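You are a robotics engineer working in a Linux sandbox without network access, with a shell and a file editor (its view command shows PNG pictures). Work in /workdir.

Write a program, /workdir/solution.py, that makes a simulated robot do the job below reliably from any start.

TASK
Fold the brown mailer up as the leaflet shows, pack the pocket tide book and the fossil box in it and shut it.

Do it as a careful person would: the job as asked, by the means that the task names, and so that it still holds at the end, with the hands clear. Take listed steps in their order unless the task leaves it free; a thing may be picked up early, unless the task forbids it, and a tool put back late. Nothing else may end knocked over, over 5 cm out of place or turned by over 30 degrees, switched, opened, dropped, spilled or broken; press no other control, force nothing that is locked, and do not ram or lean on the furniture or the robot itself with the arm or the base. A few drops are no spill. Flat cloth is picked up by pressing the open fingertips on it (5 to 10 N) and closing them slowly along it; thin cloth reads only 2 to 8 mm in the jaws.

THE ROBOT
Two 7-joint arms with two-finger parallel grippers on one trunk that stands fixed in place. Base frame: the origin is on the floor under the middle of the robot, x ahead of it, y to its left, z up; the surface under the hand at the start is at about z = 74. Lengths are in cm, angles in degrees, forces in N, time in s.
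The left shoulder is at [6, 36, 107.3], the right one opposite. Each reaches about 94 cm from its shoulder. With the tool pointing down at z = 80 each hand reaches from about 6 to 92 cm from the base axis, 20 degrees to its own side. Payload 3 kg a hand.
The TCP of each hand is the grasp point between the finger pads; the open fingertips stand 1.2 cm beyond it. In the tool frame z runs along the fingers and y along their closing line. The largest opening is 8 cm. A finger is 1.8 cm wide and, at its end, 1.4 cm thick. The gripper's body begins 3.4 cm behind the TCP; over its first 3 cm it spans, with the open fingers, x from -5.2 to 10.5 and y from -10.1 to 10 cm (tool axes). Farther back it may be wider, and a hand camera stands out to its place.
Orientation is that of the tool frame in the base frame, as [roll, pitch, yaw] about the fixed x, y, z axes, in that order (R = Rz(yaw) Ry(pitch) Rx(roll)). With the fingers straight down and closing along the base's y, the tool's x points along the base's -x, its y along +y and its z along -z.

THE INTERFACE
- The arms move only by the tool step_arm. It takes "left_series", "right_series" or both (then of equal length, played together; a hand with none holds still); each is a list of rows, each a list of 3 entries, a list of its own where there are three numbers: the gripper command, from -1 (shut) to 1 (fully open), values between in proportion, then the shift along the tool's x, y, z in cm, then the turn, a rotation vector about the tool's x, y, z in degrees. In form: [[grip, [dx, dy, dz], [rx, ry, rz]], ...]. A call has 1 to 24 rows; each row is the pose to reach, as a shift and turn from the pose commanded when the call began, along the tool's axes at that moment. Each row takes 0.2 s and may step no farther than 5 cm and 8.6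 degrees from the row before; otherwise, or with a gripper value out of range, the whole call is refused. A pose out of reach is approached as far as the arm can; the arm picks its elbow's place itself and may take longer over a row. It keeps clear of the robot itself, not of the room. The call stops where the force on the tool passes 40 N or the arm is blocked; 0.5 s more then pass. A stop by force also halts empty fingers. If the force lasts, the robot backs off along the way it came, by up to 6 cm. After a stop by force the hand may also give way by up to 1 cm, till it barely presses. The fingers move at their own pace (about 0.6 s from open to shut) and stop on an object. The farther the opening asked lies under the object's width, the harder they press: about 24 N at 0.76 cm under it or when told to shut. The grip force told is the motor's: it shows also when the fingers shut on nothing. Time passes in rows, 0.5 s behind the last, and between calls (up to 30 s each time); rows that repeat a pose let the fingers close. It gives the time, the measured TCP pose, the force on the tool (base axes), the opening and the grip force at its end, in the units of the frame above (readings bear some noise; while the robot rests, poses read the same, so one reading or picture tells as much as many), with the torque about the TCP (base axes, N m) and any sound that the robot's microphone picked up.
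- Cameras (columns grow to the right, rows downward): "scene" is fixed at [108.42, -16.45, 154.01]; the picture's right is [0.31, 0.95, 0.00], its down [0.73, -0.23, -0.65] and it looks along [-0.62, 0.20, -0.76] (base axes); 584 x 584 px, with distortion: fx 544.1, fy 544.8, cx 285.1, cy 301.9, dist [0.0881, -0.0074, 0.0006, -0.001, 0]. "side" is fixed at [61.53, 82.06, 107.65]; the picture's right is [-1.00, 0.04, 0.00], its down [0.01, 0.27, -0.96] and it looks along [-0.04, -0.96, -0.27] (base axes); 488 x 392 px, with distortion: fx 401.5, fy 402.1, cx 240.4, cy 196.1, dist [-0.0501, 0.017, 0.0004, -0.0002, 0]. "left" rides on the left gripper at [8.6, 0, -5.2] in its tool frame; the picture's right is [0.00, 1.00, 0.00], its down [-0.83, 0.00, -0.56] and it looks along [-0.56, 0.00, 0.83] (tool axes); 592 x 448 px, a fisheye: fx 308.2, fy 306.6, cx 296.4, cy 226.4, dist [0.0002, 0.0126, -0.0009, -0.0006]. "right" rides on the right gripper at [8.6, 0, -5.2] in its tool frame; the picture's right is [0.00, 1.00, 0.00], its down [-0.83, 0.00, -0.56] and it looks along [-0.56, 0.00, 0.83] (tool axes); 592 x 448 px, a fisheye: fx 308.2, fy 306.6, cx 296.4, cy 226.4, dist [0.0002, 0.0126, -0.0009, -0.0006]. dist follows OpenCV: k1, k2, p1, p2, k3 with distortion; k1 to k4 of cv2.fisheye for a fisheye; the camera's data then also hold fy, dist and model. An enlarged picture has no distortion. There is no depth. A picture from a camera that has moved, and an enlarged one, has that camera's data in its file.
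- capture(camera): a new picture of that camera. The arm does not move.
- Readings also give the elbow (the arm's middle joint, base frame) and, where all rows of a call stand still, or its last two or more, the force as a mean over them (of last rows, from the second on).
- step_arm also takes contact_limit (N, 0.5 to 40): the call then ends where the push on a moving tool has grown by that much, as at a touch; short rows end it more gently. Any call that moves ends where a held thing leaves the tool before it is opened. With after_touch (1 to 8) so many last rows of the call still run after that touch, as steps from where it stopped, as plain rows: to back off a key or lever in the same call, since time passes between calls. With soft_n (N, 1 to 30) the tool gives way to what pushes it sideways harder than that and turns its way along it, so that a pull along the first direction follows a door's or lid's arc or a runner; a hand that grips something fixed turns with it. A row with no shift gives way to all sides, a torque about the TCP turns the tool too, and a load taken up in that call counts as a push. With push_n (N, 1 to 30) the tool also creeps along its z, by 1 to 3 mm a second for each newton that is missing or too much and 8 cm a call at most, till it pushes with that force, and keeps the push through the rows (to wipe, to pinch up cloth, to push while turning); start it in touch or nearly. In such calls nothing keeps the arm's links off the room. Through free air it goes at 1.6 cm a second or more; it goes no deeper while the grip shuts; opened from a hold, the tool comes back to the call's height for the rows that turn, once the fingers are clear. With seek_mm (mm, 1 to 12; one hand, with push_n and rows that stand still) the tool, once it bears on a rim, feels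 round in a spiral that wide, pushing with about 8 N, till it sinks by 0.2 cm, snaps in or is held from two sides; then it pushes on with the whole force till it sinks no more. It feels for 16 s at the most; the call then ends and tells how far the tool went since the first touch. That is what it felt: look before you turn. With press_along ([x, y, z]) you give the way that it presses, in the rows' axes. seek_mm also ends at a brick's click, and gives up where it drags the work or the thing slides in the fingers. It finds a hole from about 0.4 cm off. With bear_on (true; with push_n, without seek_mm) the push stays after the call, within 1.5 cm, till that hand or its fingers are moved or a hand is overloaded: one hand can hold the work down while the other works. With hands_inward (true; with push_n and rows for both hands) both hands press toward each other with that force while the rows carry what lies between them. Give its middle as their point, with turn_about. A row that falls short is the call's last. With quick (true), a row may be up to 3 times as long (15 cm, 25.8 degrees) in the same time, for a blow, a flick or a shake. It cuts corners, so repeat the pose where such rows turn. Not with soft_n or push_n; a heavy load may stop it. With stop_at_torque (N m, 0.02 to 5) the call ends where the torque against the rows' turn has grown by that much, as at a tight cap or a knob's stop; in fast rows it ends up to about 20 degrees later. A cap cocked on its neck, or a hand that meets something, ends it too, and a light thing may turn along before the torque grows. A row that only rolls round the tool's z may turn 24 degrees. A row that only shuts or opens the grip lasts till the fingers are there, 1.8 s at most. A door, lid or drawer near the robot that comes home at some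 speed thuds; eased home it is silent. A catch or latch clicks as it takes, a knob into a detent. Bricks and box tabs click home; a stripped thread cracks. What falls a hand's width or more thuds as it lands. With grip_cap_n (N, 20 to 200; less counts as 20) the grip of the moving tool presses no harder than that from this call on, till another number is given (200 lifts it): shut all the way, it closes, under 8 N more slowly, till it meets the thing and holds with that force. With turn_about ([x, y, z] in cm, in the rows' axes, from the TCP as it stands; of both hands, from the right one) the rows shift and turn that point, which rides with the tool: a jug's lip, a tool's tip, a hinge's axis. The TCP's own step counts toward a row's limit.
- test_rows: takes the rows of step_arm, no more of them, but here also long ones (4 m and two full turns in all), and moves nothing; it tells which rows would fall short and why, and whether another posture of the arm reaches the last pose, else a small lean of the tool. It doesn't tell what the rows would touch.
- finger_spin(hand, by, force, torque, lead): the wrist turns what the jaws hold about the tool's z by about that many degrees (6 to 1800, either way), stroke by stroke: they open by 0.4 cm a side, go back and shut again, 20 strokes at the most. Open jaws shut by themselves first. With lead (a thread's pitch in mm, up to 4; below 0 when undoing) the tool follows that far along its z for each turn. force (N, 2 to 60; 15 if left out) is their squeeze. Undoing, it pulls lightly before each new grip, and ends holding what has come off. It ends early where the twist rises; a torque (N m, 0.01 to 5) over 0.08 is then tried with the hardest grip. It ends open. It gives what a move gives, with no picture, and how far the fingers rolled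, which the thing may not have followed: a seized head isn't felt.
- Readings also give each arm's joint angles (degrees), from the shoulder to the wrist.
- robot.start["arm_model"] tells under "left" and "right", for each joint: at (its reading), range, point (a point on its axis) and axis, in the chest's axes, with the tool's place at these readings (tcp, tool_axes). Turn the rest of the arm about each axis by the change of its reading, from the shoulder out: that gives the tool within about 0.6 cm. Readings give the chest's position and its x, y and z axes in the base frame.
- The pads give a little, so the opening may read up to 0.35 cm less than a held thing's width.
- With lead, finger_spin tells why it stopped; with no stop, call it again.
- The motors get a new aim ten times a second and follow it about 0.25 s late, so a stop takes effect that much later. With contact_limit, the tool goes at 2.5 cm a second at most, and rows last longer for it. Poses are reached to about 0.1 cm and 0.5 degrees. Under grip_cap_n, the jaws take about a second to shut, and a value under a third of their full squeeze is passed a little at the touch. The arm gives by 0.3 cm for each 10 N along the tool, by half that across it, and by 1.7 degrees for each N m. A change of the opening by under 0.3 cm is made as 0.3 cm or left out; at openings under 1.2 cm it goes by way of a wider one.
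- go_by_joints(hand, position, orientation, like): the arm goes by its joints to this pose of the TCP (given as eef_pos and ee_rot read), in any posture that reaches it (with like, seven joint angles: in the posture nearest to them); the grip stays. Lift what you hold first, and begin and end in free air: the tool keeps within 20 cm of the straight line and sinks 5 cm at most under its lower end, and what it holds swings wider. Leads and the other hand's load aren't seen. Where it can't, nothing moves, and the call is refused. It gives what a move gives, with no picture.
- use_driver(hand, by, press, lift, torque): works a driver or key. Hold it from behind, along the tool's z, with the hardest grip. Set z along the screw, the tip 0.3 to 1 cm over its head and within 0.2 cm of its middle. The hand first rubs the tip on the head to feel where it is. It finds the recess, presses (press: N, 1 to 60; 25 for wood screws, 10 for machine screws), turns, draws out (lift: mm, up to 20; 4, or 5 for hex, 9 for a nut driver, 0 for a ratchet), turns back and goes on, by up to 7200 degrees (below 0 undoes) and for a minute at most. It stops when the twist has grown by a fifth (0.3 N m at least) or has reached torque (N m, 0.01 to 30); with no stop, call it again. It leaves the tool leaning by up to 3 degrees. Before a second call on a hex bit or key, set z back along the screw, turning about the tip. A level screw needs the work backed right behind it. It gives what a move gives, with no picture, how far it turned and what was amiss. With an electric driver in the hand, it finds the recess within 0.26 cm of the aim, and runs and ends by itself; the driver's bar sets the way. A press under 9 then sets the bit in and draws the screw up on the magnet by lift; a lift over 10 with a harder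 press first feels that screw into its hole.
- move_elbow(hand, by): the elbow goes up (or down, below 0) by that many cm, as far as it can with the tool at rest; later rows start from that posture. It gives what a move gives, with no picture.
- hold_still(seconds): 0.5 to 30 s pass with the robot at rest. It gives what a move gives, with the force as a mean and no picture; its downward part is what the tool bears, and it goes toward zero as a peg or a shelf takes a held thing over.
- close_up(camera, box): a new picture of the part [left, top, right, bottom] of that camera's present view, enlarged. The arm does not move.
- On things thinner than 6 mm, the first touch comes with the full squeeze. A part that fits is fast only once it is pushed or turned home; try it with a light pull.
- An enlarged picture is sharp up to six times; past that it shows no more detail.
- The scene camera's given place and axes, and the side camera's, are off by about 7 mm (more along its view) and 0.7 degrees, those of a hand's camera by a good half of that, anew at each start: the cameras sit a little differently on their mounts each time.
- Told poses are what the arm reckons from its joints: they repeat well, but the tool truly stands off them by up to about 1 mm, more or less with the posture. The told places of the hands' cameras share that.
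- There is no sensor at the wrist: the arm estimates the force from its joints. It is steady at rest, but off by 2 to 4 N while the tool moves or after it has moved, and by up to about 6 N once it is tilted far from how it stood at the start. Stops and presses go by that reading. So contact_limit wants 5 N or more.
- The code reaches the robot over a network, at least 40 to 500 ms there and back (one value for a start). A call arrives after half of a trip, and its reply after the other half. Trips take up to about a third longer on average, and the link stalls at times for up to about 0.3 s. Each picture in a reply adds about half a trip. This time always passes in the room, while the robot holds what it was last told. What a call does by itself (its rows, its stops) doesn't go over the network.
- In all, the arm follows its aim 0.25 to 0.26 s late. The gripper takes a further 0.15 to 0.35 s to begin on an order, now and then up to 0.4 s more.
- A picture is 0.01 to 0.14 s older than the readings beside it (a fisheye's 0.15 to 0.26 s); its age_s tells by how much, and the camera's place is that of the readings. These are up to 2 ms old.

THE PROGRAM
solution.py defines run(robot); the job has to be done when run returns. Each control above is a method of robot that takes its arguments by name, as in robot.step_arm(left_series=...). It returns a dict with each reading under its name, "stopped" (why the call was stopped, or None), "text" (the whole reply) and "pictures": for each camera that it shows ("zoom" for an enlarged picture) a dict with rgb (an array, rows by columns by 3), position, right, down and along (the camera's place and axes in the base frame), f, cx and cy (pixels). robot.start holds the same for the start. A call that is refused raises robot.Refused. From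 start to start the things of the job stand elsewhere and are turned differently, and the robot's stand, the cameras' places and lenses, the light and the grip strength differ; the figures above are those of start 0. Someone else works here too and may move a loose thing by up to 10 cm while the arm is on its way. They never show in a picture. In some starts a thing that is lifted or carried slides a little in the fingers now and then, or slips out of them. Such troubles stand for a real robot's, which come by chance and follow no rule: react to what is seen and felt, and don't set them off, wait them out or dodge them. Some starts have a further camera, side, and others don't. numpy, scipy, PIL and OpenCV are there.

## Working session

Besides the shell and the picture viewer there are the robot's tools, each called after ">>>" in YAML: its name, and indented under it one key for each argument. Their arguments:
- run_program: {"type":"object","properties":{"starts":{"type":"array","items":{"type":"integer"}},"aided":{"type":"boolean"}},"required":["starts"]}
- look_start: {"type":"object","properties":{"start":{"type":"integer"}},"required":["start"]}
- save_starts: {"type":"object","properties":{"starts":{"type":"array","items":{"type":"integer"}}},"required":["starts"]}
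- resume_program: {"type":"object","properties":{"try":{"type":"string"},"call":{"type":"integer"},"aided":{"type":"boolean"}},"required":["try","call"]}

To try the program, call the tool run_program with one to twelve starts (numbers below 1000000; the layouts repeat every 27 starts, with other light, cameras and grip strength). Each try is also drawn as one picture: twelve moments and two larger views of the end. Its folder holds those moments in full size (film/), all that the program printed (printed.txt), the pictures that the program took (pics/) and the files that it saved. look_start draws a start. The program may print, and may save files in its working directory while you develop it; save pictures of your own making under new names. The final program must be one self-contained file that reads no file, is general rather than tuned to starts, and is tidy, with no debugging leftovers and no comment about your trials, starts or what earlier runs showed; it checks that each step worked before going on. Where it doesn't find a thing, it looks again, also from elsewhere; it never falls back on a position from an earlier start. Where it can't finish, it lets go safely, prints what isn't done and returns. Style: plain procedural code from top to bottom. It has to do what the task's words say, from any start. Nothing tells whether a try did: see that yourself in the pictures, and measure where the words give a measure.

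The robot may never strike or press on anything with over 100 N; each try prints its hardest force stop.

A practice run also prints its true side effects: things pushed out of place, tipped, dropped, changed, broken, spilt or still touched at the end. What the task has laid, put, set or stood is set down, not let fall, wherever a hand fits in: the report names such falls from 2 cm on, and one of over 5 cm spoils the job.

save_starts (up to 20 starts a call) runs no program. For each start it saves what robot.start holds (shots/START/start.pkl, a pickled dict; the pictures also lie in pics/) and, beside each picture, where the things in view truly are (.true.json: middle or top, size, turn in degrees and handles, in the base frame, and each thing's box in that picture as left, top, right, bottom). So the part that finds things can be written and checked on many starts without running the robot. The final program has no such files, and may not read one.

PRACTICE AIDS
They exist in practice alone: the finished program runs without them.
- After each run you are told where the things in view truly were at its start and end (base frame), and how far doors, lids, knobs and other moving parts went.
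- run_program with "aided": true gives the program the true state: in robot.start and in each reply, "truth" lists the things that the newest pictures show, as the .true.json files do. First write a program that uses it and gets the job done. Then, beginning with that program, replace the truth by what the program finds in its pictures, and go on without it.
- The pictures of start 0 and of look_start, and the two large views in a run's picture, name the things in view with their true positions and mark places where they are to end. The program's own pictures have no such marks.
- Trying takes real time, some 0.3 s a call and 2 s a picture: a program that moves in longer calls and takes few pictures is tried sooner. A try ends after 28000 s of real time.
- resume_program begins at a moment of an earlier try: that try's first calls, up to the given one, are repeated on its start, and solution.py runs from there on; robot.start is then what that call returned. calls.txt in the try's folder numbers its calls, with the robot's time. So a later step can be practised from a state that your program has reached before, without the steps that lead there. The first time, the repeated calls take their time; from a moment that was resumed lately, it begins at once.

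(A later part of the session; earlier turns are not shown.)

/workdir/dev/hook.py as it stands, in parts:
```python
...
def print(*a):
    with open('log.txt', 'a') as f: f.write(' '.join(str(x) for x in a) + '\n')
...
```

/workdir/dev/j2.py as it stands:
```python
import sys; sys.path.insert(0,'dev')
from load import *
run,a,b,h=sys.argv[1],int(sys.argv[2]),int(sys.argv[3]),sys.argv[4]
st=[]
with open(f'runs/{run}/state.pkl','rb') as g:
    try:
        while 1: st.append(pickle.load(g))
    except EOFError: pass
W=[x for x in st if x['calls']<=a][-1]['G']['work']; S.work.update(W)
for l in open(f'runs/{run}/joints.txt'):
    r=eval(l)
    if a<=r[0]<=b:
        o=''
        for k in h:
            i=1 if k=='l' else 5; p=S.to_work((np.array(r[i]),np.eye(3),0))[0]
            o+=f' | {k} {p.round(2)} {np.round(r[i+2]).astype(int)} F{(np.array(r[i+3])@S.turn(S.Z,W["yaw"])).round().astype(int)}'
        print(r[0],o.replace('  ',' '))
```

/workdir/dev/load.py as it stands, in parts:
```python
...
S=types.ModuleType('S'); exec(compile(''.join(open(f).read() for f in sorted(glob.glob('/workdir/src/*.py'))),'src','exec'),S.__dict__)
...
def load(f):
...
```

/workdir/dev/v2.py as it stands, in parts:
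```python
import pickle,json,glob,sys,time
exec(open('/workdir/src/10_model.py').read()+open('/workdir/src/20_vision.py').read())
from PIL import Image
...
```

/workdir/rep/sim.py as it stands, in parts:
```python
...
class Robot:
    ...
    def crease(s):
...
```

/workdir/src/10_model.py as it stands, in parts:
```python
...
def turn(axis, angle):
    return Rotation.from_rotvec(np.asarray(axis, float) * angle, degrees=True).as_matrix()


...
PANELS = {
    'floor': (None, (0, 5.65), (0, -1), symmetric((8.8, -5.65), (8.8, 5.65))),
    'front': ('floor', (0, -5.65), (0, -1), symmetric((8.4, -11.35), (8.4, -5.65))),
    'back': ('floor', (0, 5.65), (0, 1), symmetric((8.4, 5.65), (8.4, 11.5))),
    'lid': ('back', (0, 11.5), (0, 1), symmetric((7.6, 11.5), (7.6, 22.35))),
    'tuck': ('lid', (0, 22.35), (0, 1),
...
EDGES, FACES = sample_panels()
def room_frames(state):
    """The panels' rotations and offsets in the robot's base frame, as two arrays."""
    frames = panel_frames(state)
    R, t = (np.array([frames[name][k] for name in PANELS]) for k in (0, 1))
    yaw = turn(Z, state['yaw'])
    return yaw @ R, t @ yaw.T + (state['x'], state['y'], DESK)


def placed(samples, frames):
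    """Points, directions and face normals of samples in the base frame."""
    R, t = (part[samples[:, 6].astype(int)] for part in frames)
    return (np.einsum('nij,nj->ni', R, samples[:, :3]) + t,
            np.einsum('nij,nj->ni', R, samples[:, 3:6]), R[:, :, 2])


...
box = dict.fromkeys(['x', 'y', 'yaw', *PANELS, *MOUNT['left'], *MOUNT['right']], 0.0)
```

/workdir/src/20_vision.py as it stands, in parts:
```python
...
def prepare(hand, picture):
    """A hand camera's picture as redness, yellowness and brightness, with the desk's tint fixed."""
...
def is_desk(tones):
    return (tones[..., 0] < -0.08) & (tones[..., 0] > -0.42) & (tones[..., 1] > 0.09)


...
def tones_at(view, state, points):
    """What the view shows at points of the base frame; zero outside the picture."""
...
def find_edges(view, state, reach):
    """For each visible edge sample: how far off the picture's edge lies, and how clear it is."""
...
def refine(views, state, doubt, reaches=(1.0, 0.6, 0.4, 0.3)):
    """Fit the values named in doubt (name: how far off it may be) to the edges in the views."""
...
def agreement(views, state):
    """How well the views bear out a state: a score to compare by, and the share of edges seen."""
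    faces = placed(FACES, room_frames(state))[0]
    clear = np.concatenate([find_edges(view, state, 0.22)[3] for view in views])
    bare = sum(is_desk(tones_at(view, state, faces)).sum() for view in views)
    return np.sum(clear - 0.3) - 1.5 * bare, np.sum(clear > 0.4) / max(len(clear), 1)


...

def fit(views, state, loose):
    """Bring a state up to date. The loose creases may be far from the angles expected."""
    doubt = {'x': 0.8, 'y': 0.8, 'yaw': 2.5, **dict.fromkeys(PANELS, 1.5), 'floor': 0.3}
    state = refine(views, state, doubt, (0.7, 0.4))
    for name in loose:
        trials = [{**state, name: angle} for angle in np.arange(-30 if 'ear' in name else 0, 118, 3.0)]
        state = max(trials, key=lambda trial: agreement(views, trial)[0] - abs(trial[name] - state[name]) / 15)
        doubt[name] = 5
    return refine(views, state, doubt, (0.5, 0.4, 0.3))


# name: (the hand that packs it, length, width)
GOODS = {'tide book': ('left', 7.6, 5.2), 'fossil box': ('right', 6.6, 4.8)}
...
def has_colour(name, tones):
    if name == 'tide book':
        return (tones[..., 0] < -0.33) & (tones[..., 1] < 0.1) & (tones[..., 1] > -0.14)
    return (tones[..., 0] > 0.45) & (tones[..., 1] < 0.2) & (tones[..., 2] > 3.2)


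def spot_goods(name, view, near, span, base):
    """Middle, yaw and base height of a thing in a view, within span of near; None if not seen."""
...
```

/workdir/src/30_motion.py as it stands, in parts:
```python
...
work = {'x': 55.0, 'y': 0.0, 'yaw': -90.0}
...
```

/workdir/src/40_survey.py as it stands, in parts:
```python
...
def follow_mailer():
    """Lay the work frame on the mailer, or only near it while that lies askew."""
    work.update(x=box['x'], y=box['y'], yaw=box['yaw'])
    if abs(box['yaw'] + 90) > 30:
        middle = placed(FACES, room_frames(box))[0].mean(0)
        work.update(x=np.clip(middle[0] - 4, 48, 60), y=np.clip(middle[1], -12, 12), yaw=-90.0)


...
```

```bash
cd /workdir && cat > dev/sc.py <<'E'
import sys; sys.path.insert(0,'dev')
from load import *
run,n=sys.argv[1].split(':'); name=sys.argv[2]; d=load(glob.glob(f'runs/{run}/v{int(n):03d}_*.pkl')[0]); T={**d['box'],**d['T']}; names=list(S.PANELS)
T=S.refine(d['views'],T,{'x':.8,'y':.8,'yaw':2},(.5,.3))
for a in T[name]+np.arange(-15,22,3):
    st={**T,name:a}; o={}
    for v in d['views']:
        s,_,_,c=S.find_edges(v,st,.22)
        for i in set(s[:,6].astype(int)): o[names[i]]=np.add(o.get(names[i],0),[(s[:,6]==i).sum(),(c[s[:,6]==i]-.3).sum()])
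    print('%.0f %.1f'%(a,S.agreement(d['views'],st)[0]),{k:'%d:%.1f'%tuple(v) for k,v in o.items() if name in k or k=='floor'})
E
python3 dev/sc.py 064_start7:28 front; python3 dev/sc.py 064_start0:18 'left wing';  python3 dev/sc.py 064_start7:46 'left wing'
```

```text
74 97.9 {'floor': '5:2.5', 'front': '39:2.2', 'left front ear': '17:1.8', 'right front ear': '13:4.8'}
77 101.6 {'floor': '5:2.5', 'front': '39:2.6', 'left front ear': '17:3.5', 'right front ear': '13:6.5'}
80 104.3 {'floor': '5:2.5', 'front': '32:1.6', 'left front ear': '17:4.7', 'right front ear': '13:7.3'}
83 109.6 {'floor': '4:1.9', 'front': '22:2.5', 'left front ear': '17:7.1', 'right front ear': '14:8.5'}
86 123.9 {'floor': '3:1.6', 'front': '24:10.8', 'left front ear': '17:8.5', 'right front ear': '17:10.3'}
89 115.3 {'floor': '3:1.6', 'left front ear': '17:8.3', 'right front ear': '17:10.7'}
92 119.3 {'floor': '3:1.6', 'front': '23:7.1', 'left front ear': '17:8.0', 'right front ear': '12:7.9'}
95 112.0 {'floor': '3:1.6', 'front': '22:0.8', 'left front ear': '17:7.1', 'right front ear': '11:7.2'}
98 137.7 {'floor': '20:11.9', 'front': '44:14.6', 'left front ear': '17:5.7', 'right front ear': '15:10.2'}
101 132.1 {'floor': '20:11.9', 'front': '44:13.6', 'left front ear': '15:3.7', 'right front ear': '13:7.6'}
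104 128.3 {'floor': '20:11.9', 'front': '44:12.2', 'left front ear': '15:3.3', 'right front ear': '11:5.6'}
107 125.1 {'floor': '20:11.9', 'front': '44:10.6', 'left front ear': '13:2.8', 'right front ear': '11:5.2'}
110 124.4 {'floor': '20:11.9', 'front': '44:10.3', 'left front ear': '13:2.4', 'right front ear': '11:5.2'}
-29 135.8 {'floor': '15:9.1', 'left wing': '24:8.5'}
-26 136.7 {'floor': '15:9.1', 'left wing': '24:9.4'}
-23 137.8 {'floor': '15:9.1', 'left wing': '14:9.8'}
-20 137.8 {'floor': '15:9.1', 'left wing': '14:9.8'}
-17 137.8 {'floor': '15:9.1', 'left wing': '14:9.8'}
-14 137.8 {'floor': '15:9.1', 'left wing': '14:9.8'}
-11 137.8 {'floor': '15:9.1', 'left wing': '14:9.8'}
-8 137.8 {'floor': '15:9.1', 'left wing': '14:9.8'}
-5 137.6 {'floor': '15:9.1', 'left wing': '14:9.6'}
-2 136.8 {'floor': '15:9.1', 'left wing': '14:8.7'}
1 134.5 {'floor': '15:9.1', 'left wing': '14:6.5'}
4 133.5 {'floor': '15:9.1', 'left wing': '14:5.5'}
7 132.9 {'floor': '15:9.1', 'left wing': '14:4.9'}
77 114.9 {'floor': '15:9.9', 'left wing': '24:13.2'}
80 115.2 {'floor': '15:9.9', 'left wing': '24:13.5'}
83 114.9 {'floor': '15:9.9', 'left wing': '24:13.9'}
86 114.3 {'floor': '15:9.9', 'left wing': '24:14.0'}
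89 115.2 {'floor': '15:9.9', 'left wing': '24:14.2'}
92 115.0 {'floor': '15:9.9', 'left wing': '24:14.1'}
95 113.9 {'floor': '15:9.9', 'left wing': '24:13.6'}
98 113.9 {'floor': '15:9.9', 'left wing': '24:13.0'}
101 114.0 {'floor': '15:9.9', 'left wing': '24:12.4'}
104 113.2 {'floor': '15:9.9', 'left wing': '24:12.4'}
107 114.4 {'floor': '15:9.9', 'left wing': '24:12.3'}
110 114.8 {'floor': '15:9.9', 'left wing': '24:12.0'}
113 114.7 {'floor': '15:9.9', 'left wing': '24:11.9'}
```

```bash
cd /workdir && python3 - <<'E'
p='src/20_vision.py'; s=open(p).read()
a=s.index('def fit('); b=s.index('# name: (the hand that packs it')
s=s[:a]+'''def crease_score(views, state, name):
    """How well the views bear out the edges and faces that swing with a crease."""
    frames, swung = room_frames(state), room_frames({**state, name: state[name] + 30})
    score = 0.0
    for view in views:
        samples, _, _, clear = find_edges(view, state, 0.22)
        swings = np.linalg.norm(placed(samples, swung)[0] - placed(samples, frames)[0], axis=1) > 0.6
        score += np.sum(clear[swings] - 0.3)
        score -= 1.5 * is_desk(tones_at(view, state, placed(FACES, frames)[0])).sum()
    return score


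def fit(views, state, loose):
    """Bring a state up to date. The loose creases may be far from the angles expected."""
    doubt = {'x': 0.8, 'y': 0.8, 'yaw': 2.5, **dict.fromkeys(PANELS, 1.5), 'floor': 0.3}
    state = refine(views, state, doubt, (0.7, 0.4))
    for name in loose:
        angles = np.arange(-42 if 'ear' in name or 'wing' in name else 0, 118, 3.0)
        scores = [crease_score(views, {**state, name: angle}, name) for angle in angles]
        state[name] = angles[np.argmax(scores - np.abs(angles - state[name]) / 15)]
        doubt[name] = 5
    return refine(views, state, doubt, (0.5, 0.4, 0.3))


'''+s[b:]
open(p,'w').write(s)
E
export OMP_NUM_THREADS=1 OPENBLAS_NUM_THREADS=1; time python3 dev/ev.py 064
```

```text
back             36 med -0.3 rms<6 0.6 bad 0 
front            44 med 0.5 rms<6 1.0 bad 0 
left back ear    12 med -1.6 rms<6 2.9 bad 2 4s0:021r:90+11 4s7:024r:90-8
left front ear   13 med 0.4 rms<6 2.6 bad 0 
left outer       2 med 0.6 rms<6 0.9 bad 0 
left wing        8 med 0.7 rms<6 1.3 bad 4 4s0:018l:-14-10 4s7:048r:92-14 4s7:051l:92+9 4s7:054lr:92-7
lid              3 med -0.2 rms<6 0.6 bad 0 
right back ear   14 med -0.3 rms<6 2.5 bad 2 4s0:015l:-30-12 4s0:018l:-29-13
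right front ear  13 med -0.5 rms<6 1.4 bad 0 
right outer      2 med 1.4 rms<6 1.8 bad 0 
right wing       2 med 4.2 rms<6 2.9 bad 1 4s7:051l:93+11
tuck             3 med -1.9 rms<6 1.9 bad 0 
pos rms 0.15 max 0.31 yaw rms 0.32
real	0m18.388s
user	0m34.655s
sys	0m0.154s
```

```bash
cd /workdir && python3 dev/j2.py 064_start7 191 209 lr | sed 's/\[ *-\?[0-9]* \+-\?[0-9]* \+-\?[0-9]* \+-\?[0-9]* \+-\?[0-9]* \+-\?[0-9]* \+-\?[0-9]*\]//g'; echo; python3 dev/j2.py 064_start7 233 280 lr | sed 's/\[ *-\?[0-9]* \+-\?[0-9]* \+-\?[0-9]* \+-\?[0-9]* \+-\?[0-9]* \+-\?[0-9]* \+-\?[0-9]*\]//g'
```

```text
192  | l [-19.49 -6.45 27.21]  F[ 0 -2 -1] | r [ 9.81 -5.09 12.37]  F[-1 -1 0]
195  | l [-19.48 -6.44 27.2 ]  F[ 0 0 -1] | r [ 6.  -5.13 5.31]  F[ 0 -1 0]
196  | l [-19.48 -6.44 27.2 ]  F[ 0 0 -1] | r [ 5.98 -5.12 5.31]  F[ 0 -1 0]
197  | l [-19.48 -6.46 27.21]  F[ 0 0 -1] | r [ 5.92 -5.84 5.29]  F[ 2 -2 14]
200  | l [-21.69 -0.59  5.23]  F[ 0 -1 1] | r [ 5.91 -5.83 5.28]  F[ 2 -2 15]
201  | l [-21.66 -0.57  5.24]  F[0 0 2] | r [ 6.67 -5.85 7.19]  F[ 0 -1 0]
202  | l [-17.39 -0.56  5.23]  F[ 0 -1 0] | r [ 6.66 -5.86 7.2 ]  F[ 0 -1 0]
203  | l [-16.73 -0.53  6.73]  F[ 1 0 -1] | r [ 5.96 -5.88 5.29]  F[ 2 -3 14]
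204  | l [-5.65 -0.45 11.69]  F[-1 0 0] | r [ 5.96 -5.88 5.28]  F[-1 -2 13]
206  | l [-13.59 -0.56 15.19]  F[1 0 1] | r [ 5.96 -5.88 5.28]  F[ 1 -2 13]
207  | l [-19.2  -7.15 27.25]  F[ 1 2 -1] | r [ 5.95 -5.88 5.28]  F[ 1 -3 14]

234  | l [-9.8 -5.73 12.34]  F[0 0 1] | r [19.36 -7.01 27.06]  F[ 0 -2 0]
237  | l [-6.02 -5.63 5.26]  F[-1 0 1] | r [19.35 -7.  27.06]  F[ 0 -1 0]
238  | l [-6.04 -5.63 5.28]  F[-1 0 1] | r [19.35 -6.99 27.06]  F[ 0 -1 0]
239  | l [-6.04 -5.75 5.25]  F[-1 -2 15] | r [19.35 -7.02 27.07]  F[ 0 -1 0]
242  | l [-6.05 -5.73 5.25]  F[-1 -2 15] | r [21.45 -0.36 5.09]  F[-1 -1 0]
243  | l [-6.97 -5.74 5.76]  F[1 0 1] | r [21.46 -0.36 5.09]  F[ 0 -1 0]
244  | l [-6.97 -5.74 5.76]  F[1 0 2] | r [17.18 -0.35 5.13]  F[ 0 0 -1]
245  | l [-6.33 -5.68 5.62]  F[-8 -5 26] | r [16.53 -0.34 6.69]  F[ 0 -1 0]
246  | l [-6.31 -5.67 5.61]  F[-6 -4 23] | r [ 5.42 -0.29 11.61]  F[1 0 2]
248  | l [-6.29 -5.67 5.6 ]  F[-7 -4 23] | r [13.38 -0.35 15.12]  F[ 1 -1 0]
249  | l [-6.28 -5.65 5.61]  F[-7 -4 23] | r [19.07 -6.97 27.13]  F[ 0 -1 0]
253  | l [-6.19 -5.65 5.59]  F[-5 -2 22] | r [21.58 -0.54 5.16]  F[-1 -1 0]
254  | l [-6.96 -5.75 6.05]  F[ 0 -1 0] | r [21.57 -0.5  5.17]  F[ 0 -1 0]
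255  | l [-6.94 -5.74 6.06]  F[ 1 -1 0] | r [17.29 -0.45 5.16]  F[ 1 -1 0]
256  | l [-6.07 -5.7  5.56]  F[-1 -3 23] | r [16.62 -0.4  6.71]  F[ 2 0 -1]
257  | l [-6.07 -5.69 5.55]  F[-1 -3 23] | r [ 5.53 -0.37 11.62]  F[ 1 0 -1]
259  | l [-6.06 -5.68 5.55]  F[-1 -2 22] | r [13.52 -0.44 15.19]  F[ 0 -1 -1]
260  | l [-6.07 -5.68 5.54]  F[ 0 -1 22] | r [19.11 -7.12 27.13]  F[ 0 -1 -1]
263  | l [-6.07 -5.67 5.53]  F[ 0 -1 20] | r [19.61 -0.38 6.49]  F[ 1 -1 0]
264  | l [-6.07 -5.66 5.53]  F[ 0 -1 19] | r [ 9.87 -0.3 10.84]  F[3 0 0]
265  | l [-6.08 -5.65 5.52]  F[ 0 -1 19] | r [ 7.73 -0.34 7.32]  F[0 0 3]
266  | l [-6.08 -5.65 5.52]  F[-1 -1 19] | r [ 7.45 -0.35 3.05]  F[-1 0 3]
267  | l [-6.08 -5.66 5.52]  F[ 0 -1 19] | r [ 7.71 -0.36 3. ]  F[-2 0 1]
268  | l [-6.08 -5.66 5.52]  F[-1 -1 19] | r [ 7.93 -0.31 3.07]  F[-1 -1 1]
269  | l [-6.07 -5.66 5.52]  F[-1 -2 19] | r [ 8.08 -0.29 3.24]  F[-1 -2 0]
270  | l [-6.07 -5.65 5.52]  F[-1 -1 19] | r [ 8.37 -0.33 3.34]  F[1 0 0]
271  | l [-6.12 -5.63 5.54]  F[-2 -2 19] | r [ 8.56 -0.26 3.39]  F[ 5 -1 -2]
272  | l [-6.14 -5.61 5.54]  F[-2 1 18] | r [ 8.55 -0.24 3.35]  F[11 -3 29]
273  | l [-6.13 -5.62 5.54]  F[-2 0 18] | r [ 8.53 -0.23 3.27]  F[12 -5 32]
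274  | l [-6.19 -5.54 5.52]  F[-1 1 0] | r [ 8.48 -0.2  3.2 ]  F[ 0 -1 3]
275  | l [-6.18 -5.55 5.51]  F[-1 0 1] | r [ 8.54 -0.2 10.18]  F[ 1 -1 -1]
276  | l [-6.18 -5.57 5.52]  F[ 0 -1 0] | r [19.37 -6.85 27.16]  F[0 0 0]
277  | l [-9.75 -5.64 11.39]  F[ 1 -1 0] | r [19.35 -6.83 27.12]  F[ 0 -1 0]
278  | l [-19.25 -6.96 27.12]  F[-1 0 0] | r [19.35 -6.84 27.13]  F[ 0 -1 0]
```

```bash
cd /workdir && python3 dev/j2.py 064_start7 210 226 l | sed 's/\[ *-\?[0-9]* \+-\?[0-9]* \+-\?[0-9]* \+-\?[0-9]* \+-\?[0-9]* \+-\?[0-9]* \+-\?[0-9]*\]//g' | tail -9; ls runs/064_start7/pics | grep -v json | wc -l; ls runs/064_start7/pics | grep png | sed -n '60,80p' | tr '\n' ' '; sed -n '293,330p' runs/064_start7/calls.txt | grep -n capture | tr '\n' ';'; cat runs/064_start7/pics/$(ls runs/064_start7/pics | grep json | sed -n 70p) | head -c 600
```

```text
218  | l [-8.48 -0.35 3.36]  F[ 1 -1 0]
219  | l [-8.51 -0.33 3.43]  F[-1 0 0]
220  | l [-8.44 -0.3  3.34]  F[-7 -7 29]
221  | l [-8.42 -0.3  3.19]  F[-5 -6 32]
222  | l [-8.39 -0.25 3.14]  F[-7 -8 37]
223  | l [-8.4 -0.23 3.13]  F[-3 -1 1]
224  | l [-8.41 -0.21 3.14]  F[0 0 1]
225  | l [-8.4 -0.28 9.1 ]  F[0 0 0]
226  | l [-19.28 -6.95 27.17]  F[ 0 0 -1]
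149
295_right.png 306_right.png 325_left.png 326_right.png 329_left.png 333_left.png 338_right.png 343_left.png 346_left.png 347_right.png 350_right.png 354_right.png 359_left.png 364_right.png 367_left.png 368_right.png 371_right.png 374_left.png 376_right.png 379_left.png 380_right.png 5:297 668.4 s capture;8:300 674.1 s capture;9:301 674.5 s capture;12:304 679.5 s capture;15:307 683.1 s capture;20:312 691.9 s capture;25:317 702.8 s capture;28:320 708.5 s capture;29:321 709.0 s capture;32:324 713.1 s capture;35:327 717.4 s capture;36:328 717.9 s capture;{"position": [51.78, -21.01, 94.39], "right": [0.0008, 1.0, 0.0019], "down": [0.8273, -0.0017, 0.5616], "along": [0.5616, 0.0011, -0.8273], "f": 308.2, "cx": 296.4, "cy": 226.4, "fy": 306.6, "dist": [0.0002, 0.0126, -0.0009, -0.0006], "model": "fisheye", "age_s": 0.195}
```

```bash
cd /workdir && ls runs/064_start7/pics | grep png | sed -n '52,62p' | tr '\n' ' '; python3 - <<'E'
import cv2,numpy as np,glob
f=sorted(glob.glob('/workdir/runs/064_start7/pics/*.png'))
n=[x for x in f if 280<=int(x.split('/')[-1][:3])<=330]; print([x.split('/')[-1] for x in n])
d=pickle=None
import sys; sys.path.insert(0,'dev')
from load import *
ims=[cv2.imread(x) for x in n[:4]]+[np.ascontiguousarray(v['picture']['rgb'][...,::-1]) for v in load('runs/064_start7/v042_look.pkl')['views']]
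cv2.imwrite('tmp/vv.png',np.vstack([np.hstack(ims[i:i+2]) for i in(0,2,4)]))
E
```

```text
229_right.png 233_left.png 238_left.png 250_left.png 274_left.png 275_right.png 278_right.png 283_right.png 295_right.png 306_right.png 325_left.png ['283_right.png', '295_right.png', '306_right.png', '325_left.png', '326_right.png', '329_left.png']
```

View /workdir/tmp/vv.png

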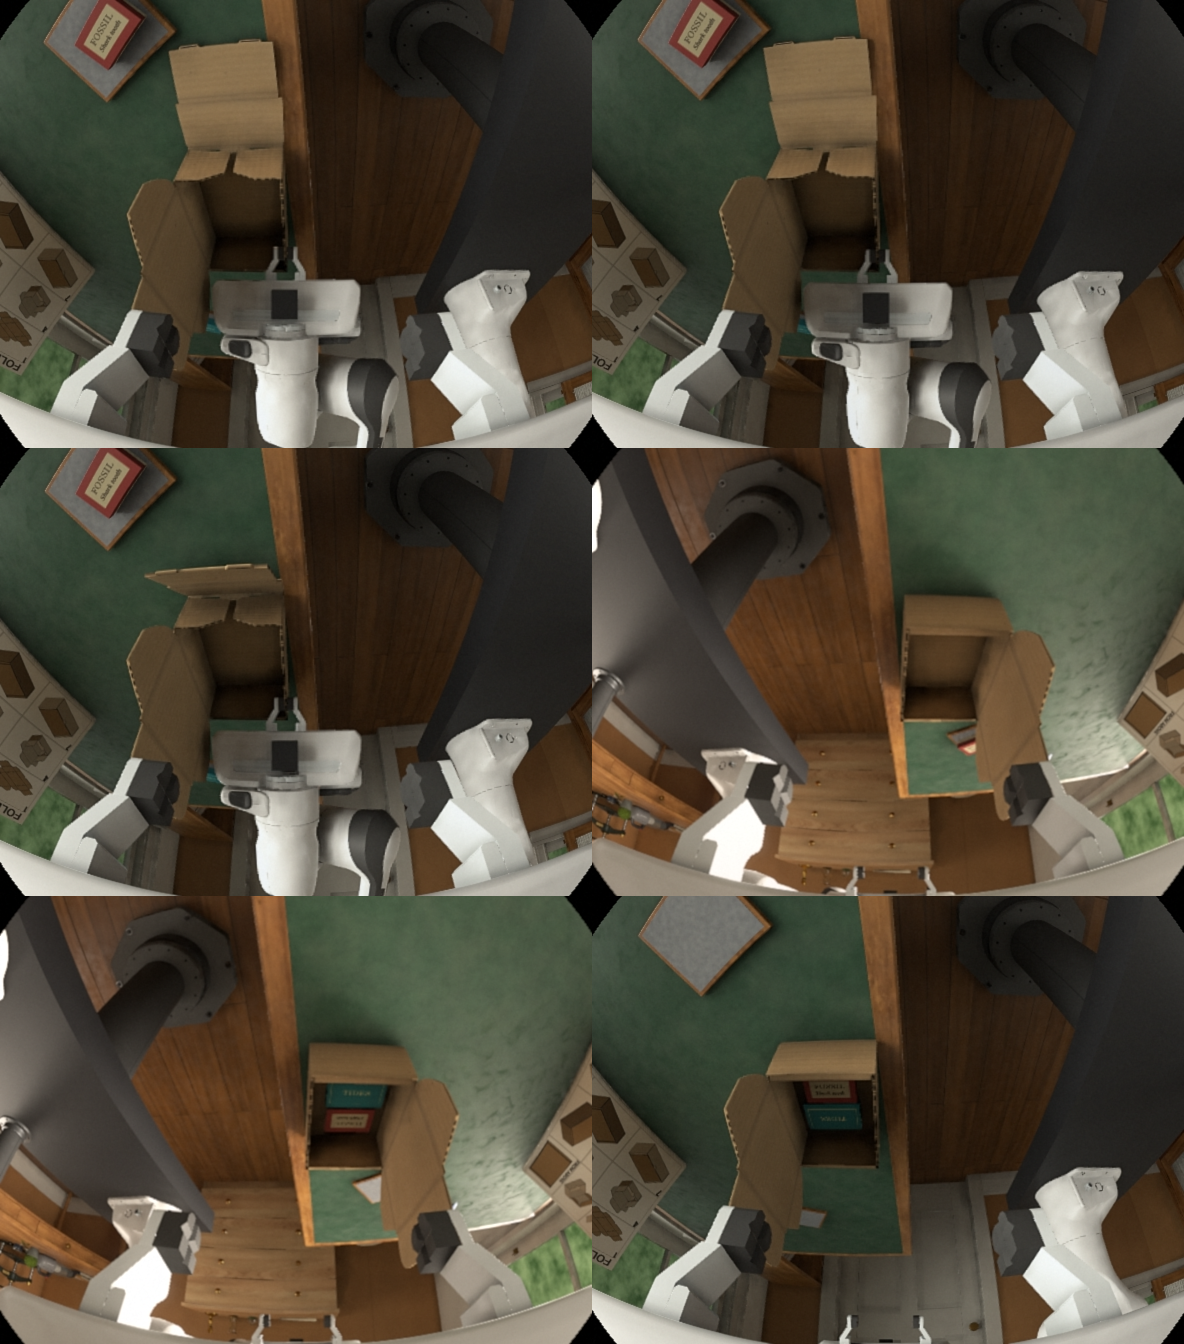

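```bash
cd /workdir && python3 - <<'E'
import cv2,numpy as np,glob,json,sys
sys.path.insert(0,'dev')
from load import *
d=load('runs/064_start7/v042_look.pkl'); S.box.update(d['box']); S.work.update(d['work']); ims=[]
for f in sorted(glob.glob('/workdir/runs/064_start7/pics/*.png')):
    n=int(f.split('/')[-1][:3]); J=json.load(open(f[:-4]+'.json'))
    if 325<n<372 and J['position'][2]<96:
        im=cv2.imread(f); h=f[:-4].split('_')[-1]; v=S.prepare(h,{**J,'rgb':im[...,::-1],'position':np.array(J['position'])}); name='tide book' if h=='left' else 'fossil box'
        print(n,h,J['position'],S.spot_goods(name,v,(S.box['x'],S.box['y']),14,.26))
        m=S.has_colour(name,v['tones']); ims.append(np.hstack([im,np.where(m[...,None],255,im).astype(np.uint8)]))
cv2.imwrite('tmp/vv.png',np.vstack(ims[:4]))
E
```

```text
329 left [60.84, 41.98, 94.39] None
333 left [62.27, 47.26, 94.43] None
343 left [40.72, 6.42, 92.48] (np.float64(52.29776506344143), np.float64(5.1995404620860874), np.float64(-5.013111277258312), 0.0)
350 right [51.78, -21.01, 94.39] None
354 right [52.93, -27.99, 94.34] None
364 right [40.03, 0.76, 92.29] None
371 right [53.06, -27.96, 94.36] None
```

View /workdir/tmp/vv.png

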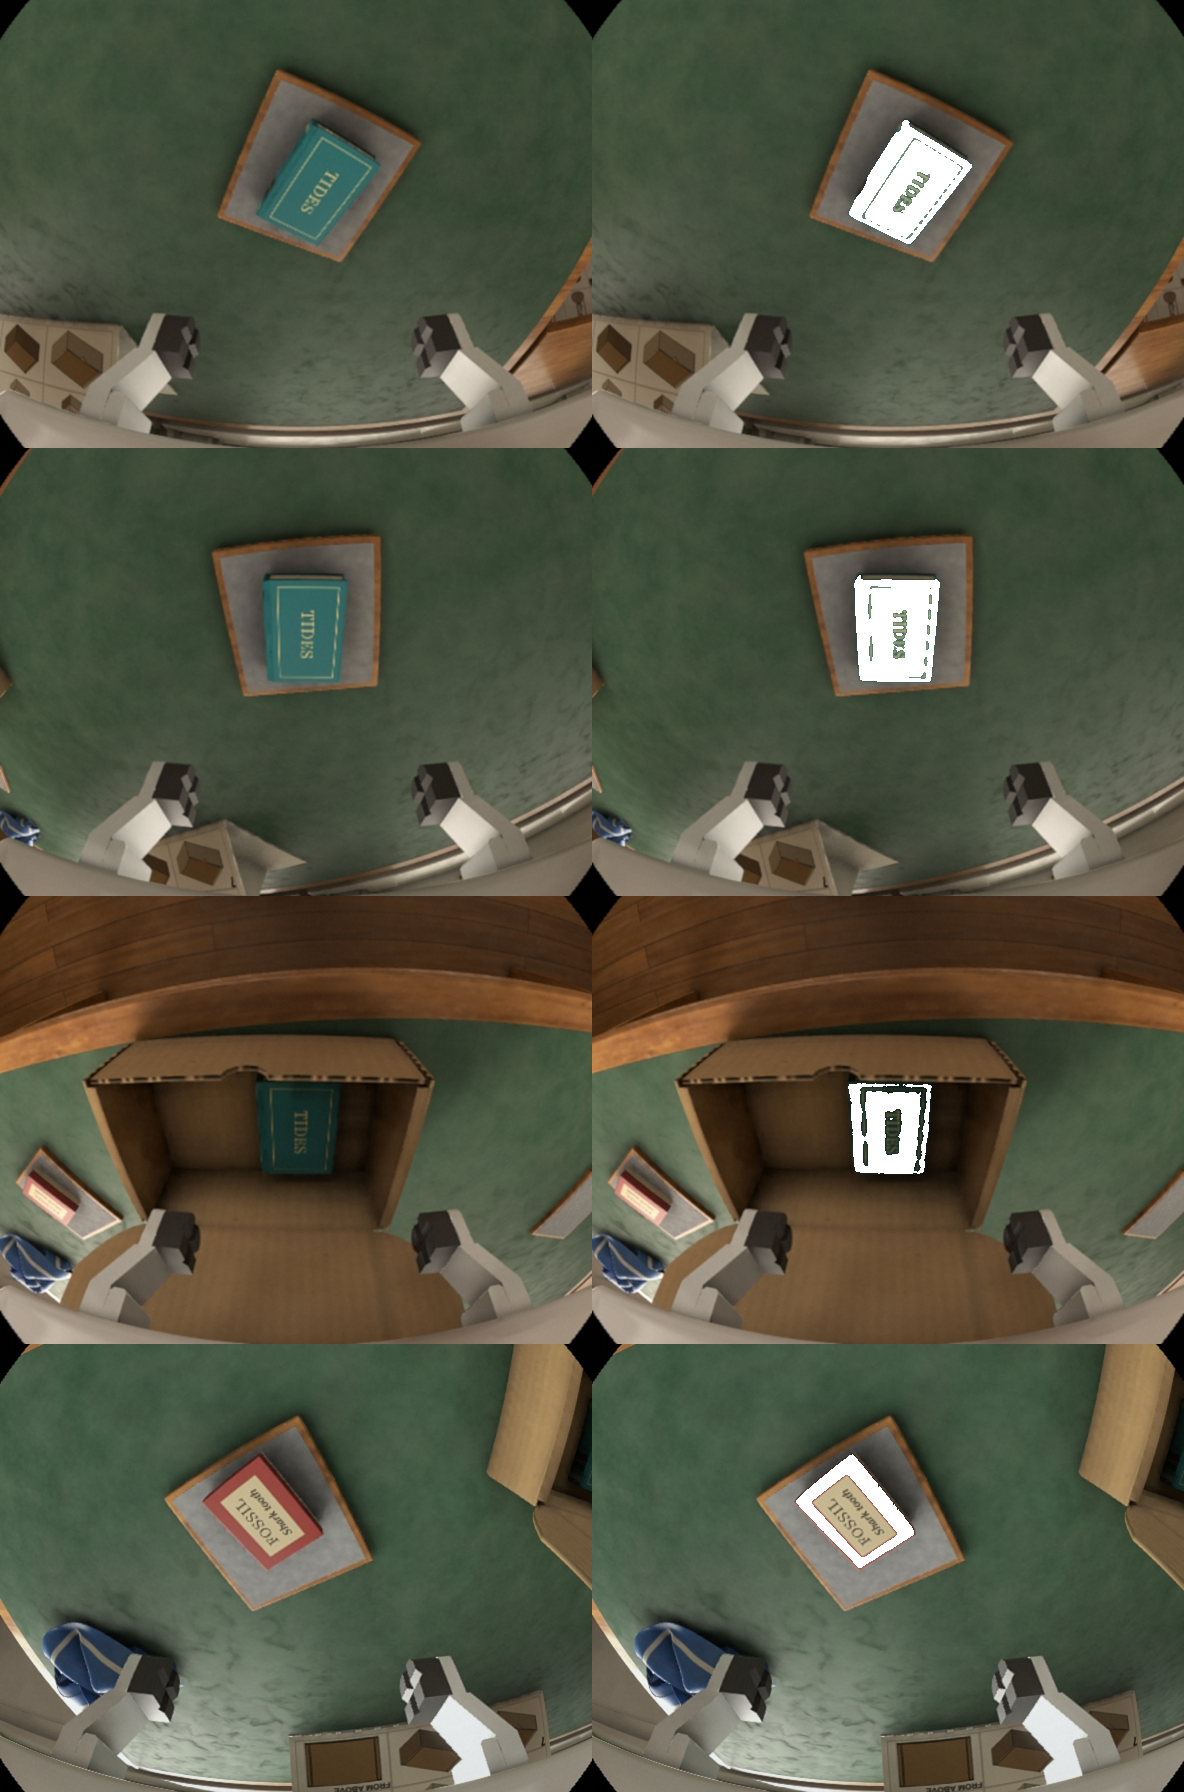

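```bash
cd /workdir && cat > dev/pk.py <<'E'
import sys; sys.path.insert(0,'dev')
from load import *
ims=[]
for a in sys.argv[1:]:
    run,n=a.split(':'); d=load(glob.glob(f'runs/{run}/v{int(n):03d}_*.pkl')[0]); S.box.update(d['box']); S.follow_mailer()
    u,v=np.meshgrid(np.arange(-10,10,.1),np.arange(7,-7,-.1)); P=np.stack([u,v,0*u+1.96],-1)@S.turn(S.Z,S.work['yaw']).T+(S.work['x'],S.work['y'],74)
    for w in d['views']:
        t=S.tones_at(w,S.box,P); g=lambda x,a,b: np.dstack([((x-a)/(b-a)*255).clip(0,255).astype(np.uint8)]*3)
        red=(t[...,0]-1.5*t[...,1]); ims.append(np.hstack([g(t[...,2],2,5),g(t[...,0],-.6,1),g(t[...,1],-.2,.6),g(red,-.5,1),g(S.has_colour('fossil box',t)*1.,0,1),g(S.has_colour('tide book',t)*1.,0,1)]))
        ins=(abs(u)<7)&(abs(v)<4.6); print(a,w['hand'],'red pct',np.percentile(red[ins],[50,80,90,95,99]).round(2),'RG',np.percentile(t[...,0][ins],[1,5,20,50,90,99]).round(2),'area',[S.has_colour(k,t)[ins].sum()/100 for k in S.GOODS])
cv2.imwrite('tmp/vv.png',np.vstack(ims))
E
python3 dev/pk.py 064_start7:36 064_start7:39 064_start7:42
```

```text
064_start7:36 left red pct [-0.36 -0.34 -0.32 -0.3  -0.2 ] RG [0.19 0.2  0.23 0.24 0.27 0.36] area [np.float64(0.0), np.float64(0.0)]
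064_start7:36 right red pct [-0.34 -0.27 -0.25 -0.22 -0.12] RG [0.2  0.2  0.22 0.25 0.28 0.35] area [np.float64(0.0), np.float64(0.0)]
064_start7:39 left red pct [-0.38 -0.34 -0.32 -0.3  -0.19] RG [-0.67 -0.63 -0.34  0.21  0.27  0.36] area [np.float64(16.71), np.float64(0.0)]
064_start7:39 right red pct [-0.38 -0.25 -0.15 -0.08 -0.01] RG [-0.73 -0.68 -0.48  0.2   0.27  0.32] area [np.float64(29.32), np.float64(0.0)]
064_start7:42 left red pct [-0.33 -0.08  0.23  0.35  0.44] RG [-0.67 -0.64 -0.38  0.2   0.62  0.75] area [np.float64(20.73), np.float64(2.15)]
064_start7:42 right red pct [-0.28 -0.15 -0.01  0.35  0.51] RG [-0.7  -0.67 -0.47  0.2   0.35  0.8 ] area [np.float64(28.16), np.float64(0.27)]
```

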